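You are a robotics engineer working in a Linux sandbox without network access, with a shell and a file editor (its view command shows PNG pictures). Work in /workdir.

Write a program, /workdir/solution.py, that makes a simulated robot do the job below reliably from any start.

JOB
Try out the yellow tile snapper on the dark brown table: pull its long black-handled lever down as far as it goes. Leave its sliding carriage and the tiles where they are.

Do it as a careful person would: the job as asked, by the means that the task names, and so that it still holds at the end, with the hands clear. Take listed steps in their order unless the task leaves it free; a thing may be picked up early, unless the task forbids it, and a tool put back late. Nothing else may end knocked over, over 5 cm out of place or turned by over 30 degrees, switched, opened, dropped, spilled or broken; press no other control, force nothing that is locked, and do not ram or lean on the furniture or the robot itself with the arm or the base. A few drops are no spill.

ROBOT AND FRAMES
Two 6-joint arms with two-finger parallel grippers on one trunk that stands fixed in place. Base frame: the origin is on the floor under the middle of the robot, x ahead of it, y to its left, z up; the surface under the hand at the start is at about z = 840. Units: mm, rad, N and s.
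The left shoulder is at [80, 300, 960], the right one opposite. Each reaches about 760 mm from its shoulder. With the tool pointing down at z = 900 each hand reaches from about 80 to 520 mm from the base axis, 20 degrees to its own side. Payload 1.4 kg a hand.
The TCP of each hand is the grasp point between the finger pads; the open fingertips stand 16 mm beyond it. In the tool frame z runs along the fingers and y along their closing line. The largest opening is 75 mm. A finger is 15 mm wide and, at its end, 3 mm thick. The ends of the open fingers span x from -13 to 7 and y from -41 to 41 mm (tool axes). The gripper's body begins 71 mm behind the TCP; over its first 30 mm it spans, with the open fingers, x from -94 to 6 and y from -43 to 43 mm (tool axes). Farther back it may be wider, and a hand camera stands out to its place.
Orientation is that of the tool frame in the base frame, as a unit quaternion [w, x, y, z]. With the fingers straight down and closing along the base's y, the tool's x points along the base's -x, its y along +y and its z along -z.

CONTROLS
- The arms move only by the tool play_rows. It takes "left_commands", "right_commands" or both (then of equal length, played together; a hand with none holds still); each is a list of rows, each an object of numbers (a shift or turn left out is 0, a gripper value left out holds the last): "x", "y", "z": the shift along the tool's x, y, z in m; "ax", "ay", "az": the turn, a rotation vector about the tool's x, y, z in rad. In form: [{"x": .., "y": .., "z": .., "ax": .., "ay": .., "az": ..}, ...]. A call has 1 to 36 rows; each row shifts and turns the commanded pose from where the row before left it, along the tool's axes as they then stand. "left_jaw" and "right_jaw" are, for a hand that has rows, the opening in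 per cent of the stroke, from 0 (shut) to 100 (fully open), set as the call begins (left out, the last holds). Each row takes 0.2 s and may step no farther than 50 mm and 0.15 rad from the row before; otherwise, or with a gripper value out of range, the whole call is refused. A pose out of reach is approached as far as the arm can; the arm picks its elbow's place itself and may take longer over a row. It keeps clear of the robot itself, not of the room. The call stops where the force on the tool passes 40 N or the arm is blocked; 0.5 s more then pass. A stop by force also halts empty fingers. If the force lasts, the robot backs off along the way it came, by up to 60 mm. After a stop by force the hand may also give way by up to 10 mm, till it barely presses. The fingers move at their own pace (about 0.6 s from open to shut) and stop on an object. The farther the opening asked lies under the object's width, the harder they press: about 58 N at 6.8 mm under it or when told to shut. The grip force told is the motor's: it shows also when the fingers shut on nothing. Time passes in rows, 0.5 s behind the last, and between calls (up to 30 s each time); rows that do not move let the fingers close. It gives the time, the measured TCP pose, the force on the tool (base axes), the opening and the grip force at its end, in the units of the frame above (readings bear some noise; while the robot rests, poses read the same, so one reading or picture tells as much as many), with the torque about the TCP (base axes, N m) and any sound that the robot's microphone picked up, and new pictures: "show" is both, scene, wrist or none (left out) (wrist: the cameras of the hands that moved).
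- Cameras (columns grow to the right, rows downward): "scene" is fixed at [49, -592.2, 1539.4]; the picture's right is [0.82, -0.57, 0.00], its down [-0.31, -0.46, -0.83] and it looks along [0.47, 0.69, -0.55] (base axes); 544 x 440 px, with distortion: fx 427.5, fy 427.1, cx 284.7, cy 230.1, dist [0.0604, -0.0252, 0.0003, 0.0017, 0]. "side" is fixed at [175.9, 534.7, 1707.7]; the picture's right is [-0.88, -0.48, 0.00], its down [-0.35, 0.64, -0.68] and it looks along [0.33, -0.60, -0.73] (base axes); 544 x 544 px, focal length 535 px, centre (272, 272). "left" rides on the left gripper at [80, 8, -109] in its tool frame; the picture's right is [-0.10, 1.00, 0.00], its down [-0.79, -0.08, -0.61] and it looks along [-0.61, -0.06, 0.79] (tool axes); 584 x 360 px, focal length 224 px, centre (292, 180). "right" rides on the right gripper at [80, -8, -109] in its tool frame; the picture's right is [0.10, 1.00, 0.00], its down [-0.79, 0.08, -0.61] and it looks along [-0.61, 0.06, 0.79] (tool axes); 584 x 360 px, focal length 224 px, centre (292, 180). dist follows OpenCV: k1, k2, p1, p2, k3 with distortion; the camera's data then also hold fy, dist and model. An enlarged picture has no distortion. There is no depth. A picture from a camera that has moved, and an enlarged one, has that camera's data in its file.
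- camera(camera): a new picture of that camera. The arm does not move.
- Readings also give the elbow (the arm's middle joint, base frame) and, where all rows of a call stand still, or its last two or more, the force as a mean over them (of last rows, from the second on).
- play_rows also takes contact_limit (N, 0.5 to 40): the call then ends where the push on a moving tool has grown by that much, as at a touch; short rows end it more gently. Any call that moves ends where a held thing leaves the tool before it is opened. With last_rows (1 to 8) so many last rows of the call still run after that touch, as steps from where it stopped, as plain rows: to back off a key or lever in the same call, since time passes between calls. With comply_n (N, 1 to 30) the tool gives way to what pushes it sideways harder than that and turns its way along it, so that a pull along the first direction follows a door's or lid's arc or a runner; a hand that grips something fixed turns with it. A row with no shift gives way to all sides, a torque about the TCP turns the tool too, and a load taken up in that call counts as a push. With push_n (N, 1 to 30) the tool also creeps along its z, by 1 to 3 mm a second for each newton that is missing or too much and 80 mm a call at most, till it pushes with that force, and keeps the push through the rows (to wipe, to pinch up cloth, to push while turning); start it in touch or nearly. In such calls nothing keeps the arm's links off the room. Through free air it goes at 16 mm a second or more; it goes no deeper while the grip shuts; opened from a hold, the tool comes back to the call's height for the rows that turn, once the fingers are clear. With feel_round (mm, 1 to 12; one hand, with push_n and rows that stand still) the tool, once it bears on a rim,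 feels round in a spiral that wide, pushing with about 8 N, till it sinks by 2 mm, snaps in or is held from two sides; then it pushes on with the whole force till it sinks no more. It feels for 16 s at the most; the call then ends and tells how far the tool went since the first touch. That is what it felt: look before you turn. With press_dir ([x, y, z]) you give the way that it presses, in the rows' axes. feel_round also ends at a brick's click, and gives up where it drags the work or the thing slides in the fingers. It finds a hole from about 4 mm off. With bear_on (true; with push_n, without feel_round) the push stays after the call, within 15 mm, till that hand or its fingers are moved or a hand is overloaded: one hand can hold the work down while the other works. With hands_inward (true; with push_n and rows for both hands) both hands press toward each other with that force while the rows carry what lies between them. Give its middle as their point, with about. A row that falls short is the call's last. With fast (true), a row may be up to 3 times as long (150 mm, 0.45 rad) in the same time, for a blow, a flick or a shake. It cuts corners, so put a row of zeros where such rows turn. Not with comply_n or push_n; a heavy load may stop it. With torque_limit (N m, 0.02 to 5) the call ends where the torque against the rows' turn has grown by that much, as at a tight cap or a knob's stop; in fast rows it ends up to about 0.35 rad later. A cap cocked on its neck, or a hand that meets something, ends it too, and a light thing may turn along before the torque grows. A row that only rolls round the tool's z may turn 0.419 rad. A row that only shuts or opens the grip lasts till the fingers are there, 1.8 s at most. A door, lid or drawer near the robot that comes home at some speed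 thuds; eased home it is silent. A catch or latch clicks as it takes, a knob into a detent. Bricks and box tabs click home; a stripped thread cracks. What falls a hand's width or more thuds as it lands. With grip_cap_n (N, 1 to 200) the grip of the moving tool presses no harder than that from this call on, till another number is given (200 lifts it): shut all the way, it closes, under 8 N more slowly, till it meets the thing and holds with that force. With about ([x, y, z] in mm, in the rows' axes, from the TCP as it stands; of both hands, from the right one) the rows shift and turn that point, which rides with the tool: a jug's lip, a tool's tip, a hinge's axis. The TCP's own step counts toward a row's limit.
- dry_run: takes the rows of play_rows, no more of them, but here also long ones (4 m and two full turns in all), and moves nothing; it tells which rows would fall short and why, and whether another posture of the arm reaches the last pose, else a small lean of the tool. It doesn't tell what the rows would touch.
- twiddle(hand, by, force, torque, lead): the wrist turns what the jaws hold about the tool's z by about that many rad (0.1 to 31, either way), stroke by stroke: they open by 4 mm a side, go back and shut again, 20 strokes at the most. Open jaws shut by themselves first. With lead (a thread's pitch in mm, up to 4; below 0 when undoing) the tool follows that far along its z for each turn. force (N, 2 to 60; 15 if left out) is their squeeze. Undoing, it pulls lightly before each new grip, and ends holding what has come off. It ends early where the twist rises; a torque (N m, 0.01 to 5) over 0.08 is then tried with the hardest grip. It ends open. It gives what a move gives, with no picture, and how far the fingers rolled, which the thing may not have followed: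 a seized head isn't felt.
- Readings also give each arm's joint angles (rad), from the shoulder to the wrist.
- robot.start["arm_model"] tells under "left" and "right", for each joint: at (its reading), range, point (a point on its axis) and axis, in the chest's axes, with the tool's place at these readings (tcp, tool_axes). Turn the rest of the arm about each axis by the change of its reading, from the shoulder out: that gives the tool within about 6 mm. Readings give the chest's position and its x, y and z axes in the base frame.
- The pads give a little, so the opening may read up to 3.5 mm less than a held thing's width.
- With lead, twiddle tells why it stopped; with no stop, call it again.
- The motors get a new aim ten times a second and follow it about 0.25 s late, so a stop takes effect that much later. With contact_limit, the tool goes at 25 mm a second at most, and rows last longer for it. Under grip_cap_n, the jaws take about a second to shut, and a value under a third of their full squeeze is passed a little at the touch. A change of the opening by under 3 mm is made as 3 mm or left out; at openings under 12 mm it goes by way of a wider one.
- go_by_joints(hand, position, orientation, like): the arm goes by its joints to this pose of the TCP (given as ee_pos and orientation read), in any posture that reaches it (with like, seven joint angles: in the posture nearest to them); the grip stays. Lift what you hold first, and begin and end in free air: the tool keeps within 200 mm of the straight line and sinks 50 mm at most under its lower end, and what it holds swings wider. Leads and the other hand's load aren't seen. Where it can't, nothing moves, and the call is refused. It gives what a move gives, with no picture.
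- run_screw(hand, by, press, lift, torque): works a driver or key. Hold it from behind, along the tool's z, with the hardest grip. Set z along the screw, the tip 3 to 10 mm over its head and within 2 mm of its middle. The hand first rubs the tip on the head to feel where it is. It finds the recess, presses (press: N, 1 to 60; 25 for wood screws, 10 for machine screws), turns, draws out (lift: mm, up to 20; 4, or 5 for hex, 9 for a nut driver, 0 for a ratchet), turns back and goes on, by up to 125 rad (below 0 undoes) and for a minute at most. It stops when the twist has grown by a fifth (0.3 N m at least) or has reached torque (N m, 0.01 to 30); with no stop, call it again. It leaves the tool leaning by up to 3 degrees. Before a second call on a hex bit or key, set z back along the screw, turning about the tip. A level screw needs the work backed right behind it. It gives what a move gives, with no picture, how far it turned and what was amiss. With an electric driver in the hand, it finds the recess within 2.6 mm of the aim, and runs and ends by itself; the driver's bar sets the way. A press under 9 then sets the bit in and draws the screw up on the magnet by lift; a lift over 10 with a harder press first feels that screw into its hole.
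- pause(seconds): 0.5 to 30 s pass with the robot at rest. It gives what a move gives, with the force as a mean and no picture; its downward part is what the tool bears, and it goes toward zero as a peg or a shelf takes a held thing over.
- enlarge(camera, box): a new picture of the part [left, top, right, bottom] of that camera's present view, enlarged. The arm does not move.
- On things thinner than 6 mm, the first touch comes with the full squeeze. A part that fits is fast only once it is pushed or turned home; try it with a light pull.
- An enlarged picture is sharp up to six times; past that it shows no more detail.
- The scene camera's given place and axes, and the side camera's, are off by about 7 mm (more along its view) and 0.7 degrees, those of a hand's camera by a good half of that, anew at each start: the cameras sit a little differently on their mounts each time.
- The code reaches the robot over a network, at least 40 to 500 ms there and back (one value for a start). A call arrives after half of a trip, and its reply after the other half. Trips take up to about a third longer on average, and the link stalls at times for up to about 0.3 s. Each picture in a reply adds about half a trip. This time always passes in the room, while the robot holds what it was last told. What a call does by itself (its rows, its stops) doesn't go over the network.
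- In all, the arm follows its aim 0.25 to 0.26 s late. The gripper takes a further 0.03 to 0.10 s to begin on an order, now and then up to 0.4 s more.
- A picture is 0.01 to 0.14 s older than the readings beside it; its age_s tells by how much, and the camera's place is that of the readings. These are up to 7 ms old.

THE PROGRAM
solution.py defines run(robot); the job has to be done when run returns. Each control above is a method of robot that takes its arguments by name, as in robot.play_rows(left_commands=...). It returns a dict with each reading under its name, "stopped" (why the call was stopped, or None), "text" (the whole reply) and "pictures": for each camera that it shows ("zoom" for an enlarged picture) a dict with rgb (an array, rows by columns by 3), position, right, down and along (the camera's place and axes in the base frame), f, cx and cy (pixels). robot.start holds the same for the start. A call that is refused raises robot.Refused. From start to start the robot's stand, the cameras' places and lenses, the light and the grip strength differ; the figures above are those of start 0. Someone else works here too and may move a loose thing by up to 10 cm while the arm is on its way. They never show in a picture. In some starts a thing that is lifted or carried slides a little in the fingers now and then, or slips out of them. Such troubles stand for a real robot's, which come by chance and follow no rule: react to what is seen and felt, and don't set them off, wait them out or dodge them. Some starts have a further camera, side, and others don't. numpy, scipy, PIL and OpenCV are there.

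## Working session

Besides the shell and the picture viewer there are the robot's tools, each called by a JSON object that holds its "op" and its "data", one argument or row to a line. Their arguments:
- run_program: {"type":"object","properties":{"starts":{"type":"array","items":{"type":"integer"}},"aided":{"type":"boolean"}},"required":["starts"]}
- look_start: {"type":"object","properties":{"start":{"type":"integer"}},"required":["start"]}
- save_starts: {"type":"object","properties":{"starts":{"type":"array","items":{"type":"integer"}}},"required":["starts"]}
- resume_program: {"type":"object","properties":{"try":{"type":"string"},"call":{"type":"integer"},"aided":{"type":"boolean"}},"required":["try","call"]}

Start 0 reads:
time: 0.0
left_ee_pos: [396.3, 302.7, 885.2]
left_orientation: [-0.001, 0.0, 1.0, 0.003]
left_ft_force: [-0.9, 0.1, 0.5]
left_ft_torque: [0.03, 0.02, -0.02]
left_width: 75.0
left_gripper_force: 0.2
left_joint angles: [-0.003, 0.466, 0.0, 1.628, 1.051, 1.578, -0.003]
left_elbow: [199.2, 300.9, 1196.1]
right_ee_pos: [398.2, -300.9, 884.3]
right_orientation: [0.002, 0.0, 1.0, 0.003]
right_ft_force: [0.9, -0.5, -0.7]
right_ft_torque: [0.03, 0.02, 0.0]
right_width: 75.0
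right_gripper_force: 0.0
right_joint angles: [-0.003, 0.468, 0.0, 1.628, 1.042, 1.566, -0.005]
right_elbow: [199.1, -301.2, 1195.8]
chest position: [0.0, 0.0, 960.0]
chest axes: [[1.0, 0.0, 0.0], [0.0, 1.0, 0.0], [0.0, 0.0, 1.0]]
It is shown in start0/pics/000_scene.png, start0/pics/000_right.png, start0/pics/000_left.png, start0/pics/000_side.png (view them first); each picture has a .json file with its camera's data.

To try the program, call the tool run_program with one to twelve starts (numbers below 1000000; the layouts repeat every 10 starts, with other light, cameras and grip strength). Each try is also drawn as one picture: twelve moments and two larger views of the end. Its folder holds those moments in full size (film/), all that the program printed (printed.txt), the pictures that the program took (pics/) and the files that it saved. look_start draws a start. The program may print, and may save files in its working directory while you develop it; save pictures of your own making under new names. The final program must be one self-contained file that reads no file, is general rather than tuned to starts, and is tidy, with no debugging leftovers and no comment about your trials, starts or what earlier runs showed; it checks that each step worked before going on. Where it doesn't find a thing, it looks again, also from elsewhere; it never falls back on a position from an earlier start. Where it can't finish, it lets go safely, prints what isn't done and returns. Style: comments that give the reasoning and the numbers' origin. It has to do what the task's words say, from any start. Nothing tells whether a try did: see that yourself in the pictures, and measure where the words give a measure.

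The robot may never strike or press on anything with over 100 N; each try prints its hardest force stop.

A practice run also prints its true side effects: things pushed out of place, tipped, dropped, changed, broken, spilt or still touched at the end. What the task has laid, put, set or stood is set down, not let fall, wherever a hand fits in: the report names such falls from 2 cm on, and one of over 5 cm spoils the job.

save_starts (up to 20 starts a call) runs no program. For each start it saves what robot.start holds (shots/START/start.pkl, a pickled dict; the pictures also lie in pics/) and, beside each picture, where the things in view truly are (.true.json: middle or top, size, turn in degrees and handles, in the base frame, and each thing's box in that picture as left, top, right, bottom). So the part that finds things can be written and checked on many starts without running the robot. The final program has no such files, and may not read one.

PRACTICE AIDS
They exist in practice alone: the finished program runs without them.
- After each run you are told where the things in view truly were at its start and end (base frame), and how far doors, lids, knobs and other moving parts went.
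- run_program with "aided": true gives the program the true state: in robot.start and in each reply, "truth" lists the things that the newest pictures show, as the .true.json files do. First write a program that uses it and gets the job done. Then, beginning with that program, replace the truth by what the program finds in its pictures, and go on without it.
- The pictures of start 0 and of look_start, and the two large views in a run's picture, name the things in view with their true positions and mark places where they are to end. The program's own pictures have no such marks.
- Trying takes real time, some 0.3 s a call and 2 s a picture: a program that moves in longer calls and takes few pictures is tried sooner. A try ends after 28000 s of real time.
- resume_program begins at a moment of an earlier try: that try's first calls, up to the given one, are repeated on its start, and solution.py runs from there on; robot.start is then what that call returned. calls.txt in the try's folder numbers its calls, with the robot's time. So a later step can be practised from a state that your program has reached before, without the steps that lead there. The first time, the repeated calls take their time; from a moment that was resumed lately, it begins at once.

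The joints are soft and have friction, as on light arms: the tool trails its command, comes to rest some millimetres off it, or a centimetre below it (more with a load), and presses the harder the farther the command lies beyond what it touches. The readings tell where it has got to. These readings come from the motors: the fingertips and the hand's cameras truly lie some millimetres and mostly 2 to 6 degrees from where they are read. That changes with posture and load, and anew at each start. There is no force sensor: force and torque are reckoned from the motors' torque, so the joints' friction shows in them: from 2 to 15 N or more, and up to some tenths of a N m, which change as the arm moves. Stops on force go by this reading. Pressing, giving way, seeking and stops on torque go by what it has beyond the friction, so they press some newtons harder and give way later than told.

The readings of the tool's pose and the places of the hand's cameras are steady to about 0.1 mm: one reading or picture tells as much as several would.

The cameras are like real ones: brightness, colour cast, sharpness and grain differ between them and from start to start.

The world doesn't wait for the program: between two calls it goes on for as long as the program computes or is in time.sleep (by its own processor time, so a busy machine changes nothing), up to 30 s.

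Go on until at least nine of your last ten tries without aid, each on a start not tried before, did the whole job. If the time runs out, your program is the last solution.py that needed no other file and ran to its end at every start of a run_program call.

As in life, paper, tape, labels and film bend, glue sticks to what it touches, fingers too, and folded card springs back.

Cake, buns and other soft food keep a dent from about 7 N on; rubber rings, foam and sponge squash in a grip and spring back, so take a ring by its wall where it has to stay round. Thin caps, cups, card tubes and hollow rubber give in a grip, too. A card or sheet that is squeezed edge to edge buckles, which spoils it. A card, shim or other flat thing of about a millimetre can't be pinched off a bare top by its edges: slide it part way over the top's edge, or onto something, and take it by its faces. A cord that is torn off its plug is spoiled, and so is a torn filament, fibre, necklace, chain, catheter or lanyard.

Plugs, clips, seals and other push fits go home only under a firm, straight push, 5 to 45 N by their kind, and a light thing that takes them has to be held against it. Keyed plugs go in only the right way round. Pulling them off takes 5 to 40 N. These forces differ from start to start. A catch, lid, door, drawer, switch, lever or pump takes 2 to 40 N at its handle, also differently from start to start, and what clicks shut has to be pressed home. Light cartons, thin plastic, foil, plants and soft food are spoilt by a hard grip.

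```bash
cd /workdir; ls -laR . | head -50; for f in start0/pics/*.json; do echo $f; cat $f; echo; done
```

```text
.:
total 16
drwxr-xr-x  4 agent agent 4096 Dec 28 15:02 .
drwxr-xr-x 22 root  root  4096 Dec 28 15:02 ..
drwxr-xr-x  2 agent agent 4096 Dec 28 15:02 pics
drwxr-xr-x  3 agent agent 4096 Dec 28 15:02 start0

./pics:
total 8
drwxr-xr-x 2 agent agent 4096 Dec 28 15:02 .
drwxr-xr-x 4 agent agent 4096 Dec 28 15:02 ..

./start0:
total 12
drwxr-xr-x 3 agent agent 4096 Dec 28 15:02 .
drwxr-xr-x 4 agent agent 4096 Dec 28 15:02 ..
drwxr-xr-x 2 agent agent 4096 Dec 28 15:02 pics

./start0/pics:
total 1220
drwxr-xr-x 2 agent agent   4096 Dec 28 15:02 .
drwxr-xr-x 3 agent agent   4096 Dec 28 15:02 ..
-rw-r--r-- 1 agent agent    196 Jan  1  1970 000_left.json
-rw-r--r-- 1 agent agent 228406 Jan  1  1970 000_left.png
-rw-r--r-- 1 agent agent    194 Jan  1  1970 000_right.json
-rw-r--r-- 1 agent agent 239438 Jan  1  1970 000_right.png
-rw-r--r-- 1 agent agent    272 Jan  1  1970 000_scene.json
-rw-r--r-- 1 agent agent 345795 Jan  1  1970 000_scene.png
-rw-r--r-- 1 agent agent    195 Jan  1  1970 000_side.json
-rw-r--r-- 1 agent agent 403800 Jan  1  1970 000_side.png
start0/pics/000_left.json
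{"position": [316.7, 310.0, 994.8], "right": [0.0985, 0.9951, 0.0084], "down": [0.7878, -0.0831, 0.6104], "along": [0.6081, -0.0535, -0.7921], "f": 223.8, "cx": 292.0, "cy": 180.0, "age_s": 0.034}
start0/pics/000_right.json
{"position": [317.1, -309.0, 993.5], "right": [-0.0966, 0.9953, 0.0057], "down": [0.7838, 0.0725, 0.6169], "along": [0.6135, 0.064, -0.787], "f": 223.8, "cx": 292.0, "cy": 180.0, "age_s": 0.018}
start0/pics/000_scene.json
{"position": [49.0, -592.2, 1539.4], "right": [0.823, -0.5681, 0.0], "down": [-0.3148, -0.4561, -0.8324], "along": [0.4729, 0.685, -0.5542], "f": 427.5, "cx": 284.7, "cy": 230.1, "fy": 427.1, "dist": [0.0604, -0.0252, 0.0003, 0.0017, 0], "model": "radial", "age_s": 0.029}
start0/pics/000_side.json
{"position": [175.9, 534.7, 1707.7], "right": [-0.8753, -0.4836, 0.0], "down": [-0.354, 0.6407, -0.6813], "along": [0.3295, -0.5964, -0.732], "f": 535.0, "cx": 272.0, "cy": 272.0, "age_s": 0.031}
```

View /workdir/start0/pics/000_scene.png

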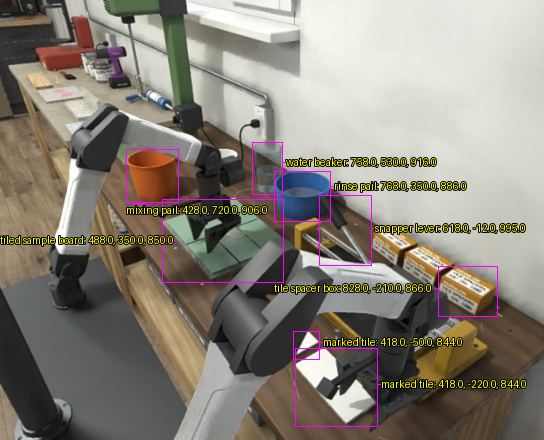

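View /workdir/start0/pics/000_right.png

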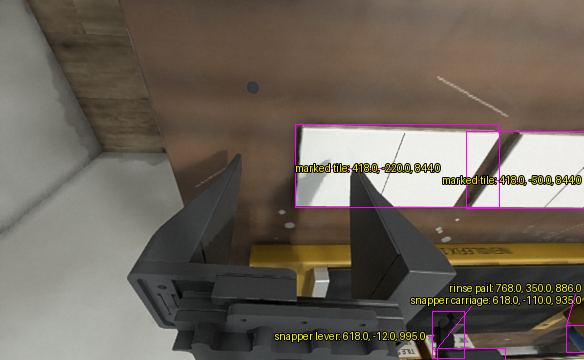

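View /workdir/start0/pics/000_left.png

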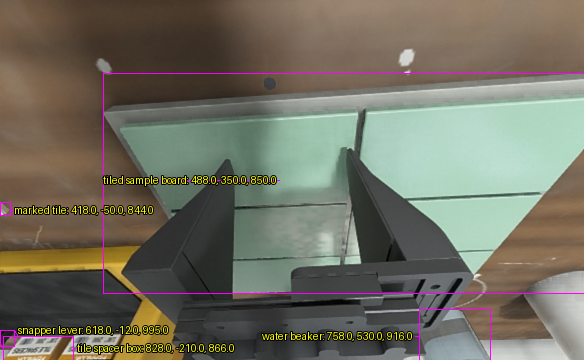

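View /workdir/start0/pics/000_side.png

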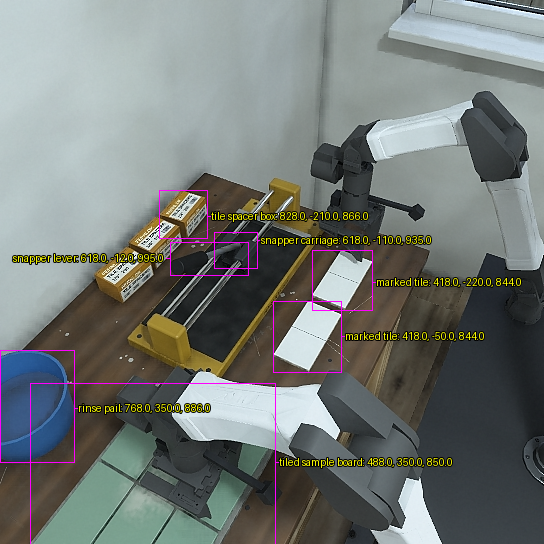

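{"op": "save_starts", "data": {
  "starts": [0,1,2,3,4,5,6,7,8,9,10,11,12,13,14,15,16,17,18,19]
}}

```text
shots/0: start.pkl, pics/000_scene.true.json, pics/000_right.true.json, pics/000_left.true.json, pics/000_side.true.json
shots/1: start.pkl, pics/000_scene.true.json, pics/000_right.true.json, pics/000_left.true.json, pics/000_side.true.json
shots/2: start.pkl, pics/000_scene.true.json, pics/000_right.true.json, pics/000_left.true.json, pics/000_side.true.json
shots/3: start.pkl, pics/000_scene.true.json, pics/000_right.true.json, pics/000_left.true.json, pics/000_side.true.json
shots/4: start.pkl, pics/000_scene.true.json, pics/000_right.true.json, pics/000_left.true.json, pics/000_side.true.json
shots/5: start.pkl, pics/000_scene.true.json, pics/000_right.true.json, pics/000_left.true.json, pics/000_side.true.json
shots/6: start.pkl, pics/000_scene.true.json, pics/000_right.true.json, pics/000_left.true.json, pics/000_side.true.json
shots/7: start.pkl, pics/000_scene.true.json, pics/000_right.true.json, pics/000_left.true.json, pics/000_side.true.json
shots/8: start.pkl, pics/000_scene.true.json, pics/000_right.true.json, pics/000_left.true.json, pics/000_side.true.json
shots/9: start.pkl, pics/000_scene.true.json, pics/000_right.true.json, pics/000_left.true.json, pics/000_side.true.json
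shots/10: start.pkl, pics/000_scene.true.json, pics/000_right.true.json, pics/000_left.true.json, pics/000_side.true.json
shots/11: start.pkl, pics/000_scene.true.json, pics/000_right.true.json, pics/000_left.true.json, pics/000_side.true.json
shots/12: start.pkl, pics/000_scene.true.json, pics/000_right.true.json, pics/000_left.true.json, pics/000_side.true.json
shots/13: start.pkl, pics/000_scene.true.json, pics/000_right.true.json, pics/000_left.true.json, pics/000_side.true.json
shots/14: start.pkl, pics/000_scene.true.json, pics/000_right.true.json, pics/000_left.true.json, pics/000_side.true.json
shots/15: start.pkl, pics/000_scene.true.json, pics/000_right.true.json, pics/000_left.true.json, pics/000_side.true.json
shots/16: start.pkl, pics/000_scene.true.json, pics/000_right.true.json, pics/000_left.true.json, pics/000_side.true.json
shots/17: start.pkl, pics/000_scene.true.json, pics/000_right.true.json, pics/000_left.true.json, pics/000_side.true.json
shots/18: start.pkl, pics/000_scene.true.json, pics/000_right.true.json, pics/000_left.true.json, pics/000_side.true.json
shots/19: start.pkl, pics/000_scene.true.json, pics/000_right.true.json, pics/000_left.true.json, pics/000_side.true.json
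```

```bash
cd /workdir; ls -R . | head -80; nproc; python3 -c "import cv2,scipy,numpy;print(cv2.__version__,scipy.__version__,numpy.__version__)"
```

```text
.:
pics
shots
start0

./pics:

./shots:
0
1
10
11
12
13
14
15
16
17
18
19
2
3
4
5
6
7
8
9

./shots/0:
pics
start.pkl

./shots/0/pics:
000_left.json
000_left.png
000_left.true.json
000_right.json
000_right.png
000_right.true.json
000_scene.json
000_scene.png
000_scene.true.json
000_side.json
000_side.png
000_side.true.json

./shots/1:
pics
start.pkl

./shots/1/pics:
000_left.json
000_left.png
000_left.true.json
000_right.json
000_right.png
000_right.true.json
000_scene.json
000_scene.png
000_scene.true.json
000_side.json
000_side.png
000_side.true.json

./shots/10:
pics
start.pkl

./shots/10/pics:
000_left.json
000_left.png
000_left.true.json
000_right.json
000_right.png
000_right.true.json
000_scene.json
000_scene.png
000_scene.true.json
000_side.json
2
4.12.0 1.16.1 2.3.5
```

```bash
cd /workdir; cat shots/0/pics/000_scene.true.json; echo; cat shots/0/pics/000_side.true.json; echo; python3 -c "
import pickle
s=pickle.load(open('shots/0/start.pkl','rb'))
for k,v in s.items():
    if k=='pictures':
        for c,p in v.items(): print(c,{a:(b if a!='rgb' else b.shape) for a,b in p.items()})
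    else: print(k,v)
"
```

```text
{"time_s": 0.0, "things": [{"name": "snapper lever", "centre": [618.0, -12.0, 995.0], "handles": [[618.0, 35.0, 1030.0]], "moves": "turns", "axis": [-1.0, 0.0, 0.0], "pivot": [618.0, -130.0, 935.0], "now": -0.0, "shut_open": [0.0, 22.0], "box": [319, 195, 371, 265]}, {"name": "marked tile", "centre": [418.0, -220.0, 844.0], "size": [152.0, 76.0, 8.0], "yaw": -90.0, "tilt": 0, "foot_top_z": [840.0, 848.0], "box": [295, 348, 377, 426]}, {"name": "tiled sample board", "centre": [488.0, 350.0, 850.0], "size": [330.0, 250.0, 20.0], "yaw": -90.0, "tilt": 0, "foot_top_z": [840.0, 860.0], "box": [162, 199, 283, 282]}, {"name": "marked tile", "centre": [418.0, -50.0, 844.0], "size": [152.0, 76.0, 8.0], "yaw": -90.0, "tilt": 0, "foot_top_z": [840.0, 848.0], "box": [293, 331, 319, 359]}, {"name": "snapper carriage", "centre": [618.0, -110.0, 935.0], "moves": "slides", "axis": [0.0, -1.0, 0.0], "now": 0.0, "shut_open": [0.0, 150.0]}, {"name": "rinse pail", "centre": [768.0, 350.0, 886.0], "size": [176.0, 172.0, 93.0], "yaw": -90.0, "tilt": 0, "foot_top_z": [840.0, 933.0], "box": [274, 171, 330, 221]}, {"name": "mixing pail", "centre": [428.0, 720.0, 906.0], "size": [156.0, 152.0, 133.0], "yaw": -90.0, "tilt": 0, "foot_top_z": [840.0, 973.0], "box": [126, 149, 178, 202]}, {"name": "water beaker", "centre": [758.0, 530.0, 916.0], "size": [102.0, 99.0, 153.0], "yaw": -90.0, "tilt": 0, "foot_top_z": [840.0, 993.0], "box": [252, 142, 282, 194]}, {"name": "tile spacer box", "centre": [828.0, -210.0, 866.0], "size": [98.0, 68.0, 52.0], "yaw": -85.0, "tilt": 0, "foot_top_z": [840.0, 892.0], "box": [438, 266, 497, 316]}]}
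{"time_s": 0.0, "things": [{"name": "snapper lever", "centre": [618.0, -12.0, 995.0], "handles": [[618.0, 35.0, 1030.0]], "moves": "turns", "axis": [-1.0, 0.0, 0.0], "pivot": [618.0, -130.0, 935.0], "now": -0.0, "shut_open": [0.0, 22.0], "box": [170, 242, 248, 275]}, {"name": "marked tile", "centre": [418.0, -220.0, 844.0], "size": [152.0, 76.0, 8.0], "yaw": -90.0, "tilt": 0, "foot_top_z": [840.0, 848.0], "box": [312, 250, 372, 310]}, {"name": "tiled sample board", "centre": [488.0, 350.0, 850.0], "size": [330.0, 250.0, 20.0], "yaw": -90.0, "tilt": 0, "foot_top_z": [840.0, 860.0], "box": [30, 383, 275, 544]}, {"name": "marked tile", "centre": [418.0, -50.0, 844.0], "size": [152.0, 76.0, 8.0], "yaw": -90.0, "tilt": 0, "foot_top_z": [840.0, 848.0], "box": [273, 301, 341, 372]}, {"name": "snapper carriage", "centre": [618.0, -110.0, 935.0], "moves": "slides", "axis": [0.0, -1.0, 0.0], "now": 0.0, "shut_open": [0.0, 150.0], "box": [214, 232, 257, 268]}, {"name": "rinse pail", "centre": [768.0, 350.0, 886.0], "size": [176.0, 172.0, 93.0], "yaw": -90.0, "tilt": 0, "foot_top_z": [840.0, 933.0], "box": [0, 350, 74, 462]}, {"name": "mixing pail", "centre": [428.0, 720.0, 906.0], "size": [156.0, 152.0, 133.0], "yaw": -90.0, "tilt": 0, "foot_top_z": [840.0, 973.0]}, {"name": "water beaker", "centre": [758.0, 530.0, 916.0], "size": [102.0, 99.0, 153.0], "yaw": -90.0, "tilt": 0, "foot_top_z": [840.0, 993.0]}, {"name": "tile spacer box", "centre": [828.0, -210.0, 866.0], "size": [98.0, 68.0, 52.0], "yaw": -85.0, "tilt": 0, "foot_top_z": [840.0, 892.0], "box": [159, 190, 207, 238]}]}
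stopped None
text time: 0.0
left_ee_pos: [396.3, 302.7, 885.2]
left_orientation: [-0.001, 0.0, 1.0, 0.003]
left_ft_force: [-0.9, 0.1, 0.5]
left_ft_torque: [0.03, 0.02, -0.02]
left_width: 75.0
left_gripper_force: 0.2
left_joint angles: [-0.003, 0.466, 0.0, 1.628, 1.051, 1.578, -0.003]
left_elbow: [199.2, 300.9, 1196.1]
right_ee_pos: [398.2, -300.9, 884.3]
right_orientation: [0.002, 0.0, 1.0, 0.003]
right_ft_force: [0.9, -0.5, -0.7]
right_ft_torque: [0.03, 0.02, 0.0]
right_width: 75.0
right_gripper_force: 0.0
right_joint angles: [-0.003, 0.468, 0.0, 1.628, 1.042, 1.566, -0.005]
right_elbow: [199.1, -301.2, 1195.8]
chest position: [0.0, 0.0, 960.0]
chest axes: [[1.0, 0.0, 0.0], [0.0, 1.0, 0.0], [0.0, 0.0, 1.0]]
time 0.0
left_ee_pos [396.3, 302.7, 885.2]
left_orientation [-0.001, 0.0, 1.0, 0.003]
left_ft_force [-0.9, 0.1, 0.5]
left_ft_torque [0.03, 0.02, -0.02]
left_width 75.0
left_gripper_force 0.2
left_joint angles [-0.003, 0.466, 0.0, 1.628, 1.051, 1.578, -0.003]
left_elbow [199.2, 300.9, 1196.1]
right_ee_pos [398.2, -300.9, 884.3]
right_orientation [0.002, 0.0, 1.0, 0.003]
right_ft_force [0.9, -0.5, -0.7]
right_ft_torque [0.03, 0.02, 0.0]
right_width 75.0
right_gripper_force 0.0
right_joint angles [-0.003, 0.468, 0.0, 1.628, 1.042, 1.566, -0.005]
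right_elbow [199.1, -301.2, 1195.8]
chest position [0.0, 0.0, 960.0]
chest axes [[1.0, 0.0, 0.0], [0.0, 1.0, 0.0], [0.0, 0.0, 1.0]]
scene {'position': array([  49. , -592.2, 1539.4]), 'right': array([ 0.823 , -0.5681,  0.    ]), 'down': array([-0.3148, -0.4561, -0.8324]), 'along': array([ 0.4729,  0.685 , -0.5542]), 'f': 427.5, 'cx': 284.7, 'cy': 230.1, 'fy': 427.1, 'dist': array([ 0.0604, -0.0252,  0.0003,  0.0017,  0.    ]), 'model': 'radial', 'age_s': 0.029, 'rgb': (440, 544, 3)}
right {'position': array([ 317.1, -309. ,  993.5]), 'right': array([-0.0966,  0.9953,  0.0057]), 'down': array([0.7838, 0.0725, 0.6169]), 'along': array([ 0.6135,  0.064 , -0.787 ]), 'f': 223.8, 'cx': 292.0, 'cy': 180.0, 'age_s': 0.018, 'rgb': (360, 584, 3)}
left {'position': array([316.7, 310. , 994.8]), 'right': array([0.0985, 0.9951, 0.0084]), 'down': array([ 0.7878, -0.0831,  0.6104]), 'along': array([ 0.6081, -0.0535, -0.7921]), 'f': 223.8, 'cx': 292.0, 'cy': 180.0, 'age_s': 0.034, 'rgb': (360, 584, 3)}
side {'position': array([ 175.9,  534.7, 1707.7]), 'right': array([-0.8753, -0.4836,  0.    ]), 'down': array([-0.354 ,  0.6407, -0.6813]), 'along': array([ 0.3295, -0.5964, -0.732 ]), 'f': 535.0, 'cx': 272.0, 'cy': 272.0, 'age_s': 0.031, 'rgb': (544, 544, 3)}
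arm_model {'left': {'at': [-0.00436, 0.466, 0.0, 1.62822, 1.04999, 1.57725, -0.00384], 'range': [[-2.58309, 3.01942], [-1.53589, 2.05949], [0.0, 0.0], [0.03491, 3.05433], [-1.53589, 1.53589], [0.03491, 3.10669], [-2.05949, 2.05949]], 'point': [[60.0, 300.0, -40.9], [80.0, 300.1, 0.0], [80.0, 300.1, 0.0], [198.6, 300.6, 235.9], [440.8, 301.6, 165.4], [480.1, 301.8, 91.3], [440.5, 301.9, 56.1]], 'axis': [[0.0, 0.0, -1.0], [-0.0043, 1.0, 0.0], [0.0, 0.0, 0.0], [-0.0043, 1.0, 0.0], [-0.0043, 1.0, 0.0], [1.0, 0.0043, -0.0025], [0.0025, -0.0065, 1.0]], 'slides': [False, False, False, False, False, False, False], 'tcp': [396.2, 302.7, -74.8], 'tool_axes': [[-1.0, -0.0004, 0.0025], [-0.0004, 1.0, 0.0065], [-0.0025, 0.0065, -1.0]]}, 'right': {'at': [-0.00401, 0.46775, 0.0, 1.62804, 1.04144, 1.56626, -0.00454], 'range': [[-2.58309, 3.01942], [-1.53589, 2.05949], [0.0, 0.0], [0.03491, 3.05433], [-1.53589, 1.53589], [0.03491, 3.10669], [-2.05949, 2.05949]], 'point': [[60.0, -300.0, -40.9], [80.0, -300.1, 0.0], [80.0, -300.1, 0.0], [199.0, -300.5, 235.6], [441.1, -301.5, 164.8], [480.9, -301.7, 90.9], [441.6, -301.4, 55.5]], 'axis': [[0.0, 0.0, 1.0], [0.004, 1.0, 0.0], [0.0, 0.0, 0.0], [0.004, 1.0, 0.0], [0.004, 1.0, 0.0], [-1.0, 0.004, -0.0043], [0.0043, 0.0045, -1.0]], 'slides': [False, False, False, False, False, False, False], 'tcp': [398.2, -300.8, -75.7], 'tool_axes': [[-1.0, -0.0006, -0.0043], [-0.0006, 1.0, 0.0044], [0.0043, 0.0045, -1.0]]}}
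```

```bash
cd /workdir; python3 -c "
import pickle,json,glob
for i in range(20):
    s=pickle.load(open(f'shots/{i}/start.pkl','rb'))
    seen={}
    for f in glob.glob(f'shots/{i}/pics/*.true.json'):
        d=json.load(open(f))
        for t in (d if isinstance(d,list) else d.get('things',d)):
            if 'snapper' in str(t.get('name')): seen[t['name']]={k:v for k,v in t.items() if k not in('box','name')}
    print(i,list(s['pictures']),s['left_ee_pos'],s['right_ee_pos'],s['chest position'],s['pictures']['scene']['position'])
    for k,v in seen.items(): print('   ',k,v)
"
```

```text
0 ['scene', 'right', 'left', 'side'] [396.3, 302.7, 885.2] [398.2, -300.9, 884.3] [0.0, 0.0, 960.0] [  49.  -592.2 1539.4]
    snapper lever {'centre': [618.0, -12.0, 995.0], 'handles': [[618.0, 35.0, 1030.0]], 'moves': 'turns', 'axis': [-1.0, 0.0, 0.0], 'pivot': [618.0, -130.0, 935.0], 'now': -0.0, 'shut_open': [0.0, 22.0]}
    snapper carriage {'centre': [618.0, -110.0, 935.0], 'moves': 'slides', 'axis': [0.0, -1.0, 0.0], 'now': 0.0, 'shut_open': [0.0, 150.0]}
1 ['scene', 'right', 'left', 'side'] [396.9, 297.7, 889.8] [397.7, -300.8, 884.3] [-0.1, -0.1, 960.1] [  22.7  536.4 1558.2]
    snapper lever {'centre': [668.0, -12.0, 995.0], 'handles': [[668.0, 35.0, 1030.0]], 'moves': 'turns', 'axis': [-1.0, 0.0, 0.0], 'pivot': [668.0, -130.0, 935.0], 'now': -0.0, 'shut_open': [0.0, 22.0]}
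    snapper carriage {'centre': [668.0, -110.0, 935.0], 'moves': 'slides', 'axis': [0.0, -1.0, 0.0], 'now': 0.0, 'shut_open': [0.0, 150.0]}
2 ['scene', 'right', 'left', 'side'] [398.3, 302.8, 885.4] [396.9, -301.9, 884.1] [0.0, -0.0, 959.9] [ 112.5 -533.5 1656.6]
    snapper lever {'centre': [668.0, 38.0, 995.0], 'handles': [[668.0, 85.0, 1030.0]], 'moves': 'turns', 'axis': [-1.0, 0.0, 0.0], 'pivot': [668.0, -80.0, 935.0], 'now': -0.0, 'shut_open': [0.0, 22.0]}
    snapper carriage {'centre': [668.0, -60.0, 935.0], 'moves': 'slides', 'axis': [0.0, -1.0, 0.0], 'now': 0.0, 'shut_open': [0.0, 150.0]}
3 ['scene', 'right', 'left', 'side'] [396.8, 299.7, 884.5] [396.4, -299.0, 883.9] [-0.0, 0.1, 959.9] [  54.3 -501.5 1650.9]
    snapper lever {'centre': [618.0, -12.0, 995.0], 'handles': [[618.0, 35.0, 1030.0]], 'moves': 'turns', 'axis': [-1.0, 0.0, 0.0], 'pivot': [618.0, -130.0, 935.0], 'now': -0.0, 'shut_open': [0.0, 22.0]}
    snapper carriage {'centre': [618.0, -110.0, 935.0], 'moves': 'slides', 'axis': [0.0, -1.0, 0.0], 'now': 0.0, 'shut_open': [0.0, 150.0]}
4 ['scene', 'right', 'left', 'side'] [397.4, 302.7, 885.6] [397.2, -302.7, 884.3] [-0.0, -0.2, 959.7] [ 109.  -861.6 1866. ]
    snapper lever {'centre': [668.0, -12.0, 995.0], 'handles': [[668.0, 35.0, 1030.0]], 'moves': 'turns', 'axis': [-1.0, 0.0, 0.0], 'pivot': [668.0, -130.0, 935.0], 'now': -0.0, 'shut_open': [0.0, 22.0]}
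    snapper carriage {'centre': [668.0, -110.0, 935.0], 'moves': 'slides', 'axis': [0.0, -1.0, 0.0], 'now': 0.0, 'shut_open': [0.0, 150.0]}
5 ['scene', 'right', 'left', 'side'] [397.1, 301.6, 886.0] [393.6, -297.7, 884.6] [-0.1, -0.1, 960.0] [  44.6  640.6 2032.5]
    snapper lever {'centre': [668.0, 38.0, 995.0], 'handles': [[668.0, 85.0, 1030.0]], 'moves': 'turns', 'axis': [-1.0, 0.0, 0.0], 'pivot': [668.0, -80.0, 935.0], 'now': -0.0, 'shut_open': [0.0, 22.0]}
    snapper carriage {'centre': [668.0, -60.0, 935.0], 'moves': 'slides', 'axis': [0.0, -1.0, 0.0], 'now': 0.0, 'shut_open': [0.0, 150.0]}
6 ['scene', 'right', 'left', 'side'] [398.3, 302.7, 885.3] [396.9, -301.0, 884.2] [0.1, 0.1, 959.9] [ 144.9 -669.  2060.9]
    snapper lever {'centre': [618.0, -12.0, 995.0], 'handles': [[618.0, 35.0, 1030.0]], 'moves': 'turns', 'axis': [-1.0, 0.0, 0.0], 'pivot': [618.0, -130.0, 935.0], 'now': -0.0, 'shut_open': [0.0, 22.0]}
    snapper carriage {'centre': [618.0, -110.0, 935.0], 'moves': 'slides', 'axis': [0.0, -1.0, 0.0], 'now': 0.0, 'shut_open': [0.0, 150.0]}
7 ['scene', 'right', 'left', 'side'] [397.8, 297.7, 885.3] [397.9, -300.4, 884.3] [0.0, 0.2, 960.0] [ 207.1 -505.8 1741.8]
    snapper lever {'centre': [668.0, -12.0, 995.0], 'handles': [[668.0, 35.0, 1030.0]], 'moves': 'turns', 'axis': [-1.0, 0.0, 0.0], 'pivot': [668.0, -130.0, 935.0], 'now': -0.0, 'shut_open': [0.0, 22.0]}
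    snapper carriage {'centre': [668.0, -110.0, 935.0], 'moves': 'slides', 'axis': [0.0, -1.0, 0.0], 'now': 0.0, 'shut_open': [0.0, 150.0]}
8 ['scene', 'right', 'left', 'side'] [394.2, 297.6, 886.6] [397.5, -300.0, 884.5] [0.1, -0.0, 959.9] [ 169.8 -796.2 1961.5]
    snapper lever {'centre': [668.0, 38.0, 995.0], 'handles': [[668.0, 85.0, 1030.0]], 'moves': 'turns', 'axis': [-1.0, 0.0, 0.0], 'pivot': [668.0, -80.0, 935.0], 'now': -0.0, 'shut_open': [0.0, 22.0]}
    snapper carriage {'centre': [668.0, -60.0, 935.0], 'moves': 'slides', 'axis': [0.0, -1.0, 0.0], 'now': 0.0, 'shut_open': [0.0, 150.0]}
9 ['scene', 'right', 'left', 'side'] [399.8, 299.8, 885.6] [397.8, -301.0, 884.6] [-0.0, 0.2, 960.0] [ -18.6  520.5 2079.2]
    snapper lever {'centre': [618.0, -12.0, 995.0], 'handles': [[618.0, 35.0, 1030.0]], 'moves': 'turns', 'axis': [-1.0, 0.0, 0.0], 'pivot': [618.0, -130.0, 935.0], 'now': -0.0, 'shut_open': [0.0, 22.0]}
    snapper carriage {'centre': [618.0, -110.0, 935.0], 'moves': 'slides', 'axis': [0.0, -1.0, 0.0], 'now': 0.0, 'shut_open': [0.0, 150.0]}
10 ['scene', 'right', 'left', 'side'] [396.7, 303.1, 885.6] [398.2, -298.6, 884.4] [0.3, -0.0, 959.8] [  31.2  507.7 1628.3]
    snapper lever {'centre': [618.0, -12.0, 995.0], 'handles': [[618.0, 35.0, 1030.0]], 'moves': 'turns', 'axis': [-1.0, 0.0, 0.0], 'pivot': [618.0, -130.0, 935.0], 'now': -0.0, 'shut_open': [0.0, 22.0]}
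    snapper carriage {'centre': [618.0, -110.0, 935.0], 'moves': 'slides', 'axis': [0.0, -1.0, 0.0], 'now': 0.0, 'shut_open': [0.0, 150.0]}
11 ['scene', 'right', 'left', 'side'] [393.8, 299.4, 888.6] [398.1, -297.4, 884.1] [0.1, 0.1, 960.0] [ 165.  -531.6 1691. ]
    snapper lever {'centre': [668.0, -12.0, 995.0], 'handles': [[668.0, 35.0, 1030.0]], 'moves': 'turns', 'axis': [-1.0, 0.0, 0.0], 'pivot': [668.0, -130.0, 935.0], 'now': -0.0, 'shut_open': [0.0, 22.0]}
    snapper carriage {'centre': [668.0, -110.0, 935.0], 'moves': 'slides', 'axis': [0.0, -1.0, 0.0], 'now': 0.0, 'shut_open': [0.0, 150.0]}
12 ['scene', 'right', 'left', 'side'] [398.4, 302.8, 885.3] [397.0, -301.9, 884.3] [0.1, -0.0, 959.9] [ 240.2 -492.5 1771.4]
    snapper lever {'centre': [668.0, 38.0, 995.0], 'handles': [[668.0, 85.0, 1030.0]], 'moves': 'turns', 'axis': [-1.0, 0.0, 0.0], 'pivot': [668.0, -80.0, 935.0], 'now': -0.0, 'shut_open': [0.0, 22.0]}
    snapper carriage {'centre': [668.0, -60.0, 935.0], 'moves': 'slides', 'axis': [0.0, -1.0, 0.0], 'now': 0.0, 'shut_open': [0.0, 150.0]}
13 ['scene', 'right', 'left', 'side'] [396.9, 299.9, 884.2] [396.4, -299.0, 884.0] [-0.2, 0.0, 960.0] [-243.1  747.8 1703.1]
    snapper lever {'centre': [618.0, -12.0, 995.0], 'handles': [[618.0, 35.0, 1030.0]], 'moves': 'turns', 'axis': [-1.0, 0.0, 0.0], 'pivot': [618.0, -130.0, 935.0], 'now': -0.0, 'shut_open': [0.0, 22.0]}
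    snapper carriage {'centre': [618.0, -110.0, 935.0], 'moves': 'slides', 'axis': [0.0, -1.0, 0.0], 'now': 0.0, 'shut_open': [0.0, 150.0]}
14 ['scene', 'right', 'left', 'side'] [397.0, 297.3, 884.3] [397.2, -301.2, 884.1] [-0.1, 0.1, 960.0] [ 153.3 -638.3 2083.3]
    snapper lever {'centre': [668.0, -12.0, 995.0], 'handles': [[668.0, 35.0, 1030.0]], 'moves': 'turns', 'axis': [-1.0, 0.0, 0.0], 'pivot': [668.0, -130.0, 935.0], 'now': -0.0, 'shut_open': [0.0, 22.0]}
    snapper carriage {'centre': [668.0, -110.0, 935.0], 'moves': 'slides', 'axis': [0.0, -1.0, 0.0], 'now': 0.0, 'shut_open': [0.0, 150.0]}
15 ['scene', 'right', 'left', 'side'] [396.8, 299.7, 885.5] [393.7, -302.6, 884.5] [0.1, 0.0, 960.0] [-226.4  644.7 1814.6]
    snapper lever {'centre': [668.0, 38.0, 995.0], 'handles': [[668.0, 85.0, 1030.0]], 'moves': 'turns', 'axis': [-1.0, 0.0, 0.0], 'pivot': [668.0, -80.0, 935.0], 'now': -0.0, 'shut_open': [0.0, 22.0]}
    snapper carriage {'centre': [668.0, -60.0, 935.0], 'moves': 'slides', 'axis': [0.0, -1.0, 0.0], 'now': 0.0, 'shut_open': [0.0, 150.0]}
16 ['scene', 'right', 'left', 'side'] [398.2, 297.1, 885.4] [396.8, -297.4, 884.4] [0.0, 0.0, 960.1] [ 157.8 -719.4 2022.4]
    snapper lever {'centre': [618.0, -12.0, 995.0], 'handles': [[618.0, 35.0, 1030.0]], 'moves': 'turns', 'axis': [-1.0, 0.0, 0.0], 'pivot': [618.0, -130.0, 935.0], 'now': -0.0, 'shut_open': [0.0, 22.0]}
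    snapper carriage {'centre': [618.0, -110.0, 935.0], 'moves': 'slides', 'axis': [0.0, -1.0, 0.0], 'now': 0.0, 'shut_open': [0.0, 150.0]}
17 ['scene', 'right', 'left', 'side'] [397.3, 299.3, 884.7] [398.0, -300.4, 884.4] [0.2, -0.2, 960.1] [ 240.6 -451.4 1799.5]
    snapper lever {'centre': [668.0, -12.0, 995.0], 'handles': [[668.0, 35.0, 1030.0]], 'moves': 'turns', 'axis': [-1.0, 0.0, 0.0], 'pivot': [668.0, -130.0, 935.0], 'now': -0.0, 'shut_open': [0.0, 22.0]}
    snapper carriage {'centre': [668.0, -110.0, 935.0], 'moves': 'slides', 'axis': [0.0, -1.0, 0.0], 'now': 0.0, 'shut_open': [0.0, 150.0]}
18 ['scene', 'right', 'left', 'side'] [393.9, 301.7, 886.1] [397.4, -300.4, 884.2] [-0.0, -0.0, 959.9] [ 119.4  566.5 1626.9]
    snapper lever {'centre': [668.0, 38.0, 995.0], 'handles': [[668.0, 85.0, 1030.0]], 'moves': 'turns', 'axis': [-1.0, 0.0, 0.0], 'pivot': [668.0, -80.0, 935.0], 'now': -0.0, 'shut_open': [0.0, 22.0]}
    snapper carriage {'centre': [668.0, -60.0, 935.0], 'moves': 'slides', 'axis': [0.0, -1.0, 0.0], 'now': 0.0, 'shut_open': [0.0, 150.0]}
19 ['scene', 'right', 'left', 'side'] [399.8, 303.4, 886.0] [397.8, -298.3, 884.5] [0.0, -0.1, 960.0] [ -21.8 -487.  1590. ]
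    snapper lever {'centre': [618.0, -12.0, 995.0], 'handles': [[618.0, 35.0, 1030.0]], 'moves': 'turns', 'axis': [-1.0, 0.0, 0.0], 'pivot': [618.0, -130.0, 935.0], 'now': -0.0, 'shut_open': [0.0, 22.0]}
    snapper carriage {'centre': [618.0, -110.0, 935.0], 'moves': 'slides', 'axis': [0.0, -1.0, 0.0], 'now': 0.0, 'shut_open': [0.0, 150.0]}
```

```bash
cd /workdir; mkdir -p dev; cat > dev/sheet.py <<'E'
import pickle,sys,numpy as np,cv2
def sheet(cam,ids,out,cols=4):
    ims=[]
    for i in ids:
        s=pickle.load(open(f'shots/{i}/start.pkl','rb'))
        if cam not in s['pictures']: continue
        im=s['pictures'][cam]['rgb'][:,:,::-1].copy()
        print(i,im.shape,s['pictures'][cam]['f'],s['pictures'][cam]['position'])
        c=np.zeros((480,544,3),np.uint8)
        k=min(480/im.shape[0],544/im.shape[1]); im=cv2.resize(im,None,fx=k,fy=k,interpolation=cv2.INTER_AREA)
        c[:im.shape[0],:im.shape[1]]=im[:480,:544]
        cv2.putText(c,str(i),(5,20),0,0.7,(0,0,255),2); ims.append(c)
    while len(ims)%cols: ims.append(np.zeros_like(ims[0]))
    cv2.imwrite(out,np.vstack([np.hstack(ims[i:i+cols]) for i in range(0,len(ims),cols)]))
sheet('scene',range(12),'dev/scene.jpg')
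sheet('side',range(12),'dev/side.jpg')
E
python3 dev/sheet.py
```

```text
0 (440, 544, 3) 427.5 [  49.  -592.2 1539.4]
1 (440, 544, 3) 416.3 [  22.7  536.4 1558.2]
2 (440, 544, 3) 414.9 [ 112.5 -533.5 1656.6]
3 (440, 544, 3) 439.4 [  54.3 -501.5 1650.9]
4 (440, 544, 3) 607.9 [ 109.  -861.6 1866. ]
5 (440, 544, 3) 607.9 [  44.6  640.6 2032.5]
6 (440, 544, 3) 607.9 [ 144.9 -669.  2060.9]
7 (440, 544, 3) 444.7 [ 207.1 -505.8 1741.8]
8 (440, 544, 3) 607.9 [ 169.8 -796.2 1961.5]
9 (440, 544, 3) 607.9 [ -18.6  520.5 2079.2]
10 (440, 544, 3) 427.4 [  31.2  507.7 1628.3]
11 (440, 544, 3) 433.6 [ 165.  -531.6 1691. ]
0 (544, 544, 3) 535.0 [ 175.9  534.7 1707.7]
1 (544, 544, 3) 524.2 [  -7.3 -511.3 1558.2]
2 (544, 544, 3) 747.3 [  63.7  834.1 1870.3]
3 (544, 544, 3) 525.8 [ 197.   597.5 1650.9]
4 (544, 544, 3) 514.1 [  32.8  567.6 1537.3]
5 (544, 544, 3) 747.3 [ 127.2 -690.8 2032.5]
6 (544, 544, 3) 747.3 [ 179.9  372.9 1826. ]
7 (544, 544, 3) 532.2 [ 191.6  491.6 1741.9]
8 (544, 544, 3) 747.3 [-234.5  817.3 2280.4]
9 (544, 544, 3) 612.9 [ 297.5 -460.3 1815.1]
10 (544, 544, 3) 747.3 [-493.2 -898.5 2002.1]
11 (544, 544, 3) 521.3 [ 178.5  542.1 1691.1]
```

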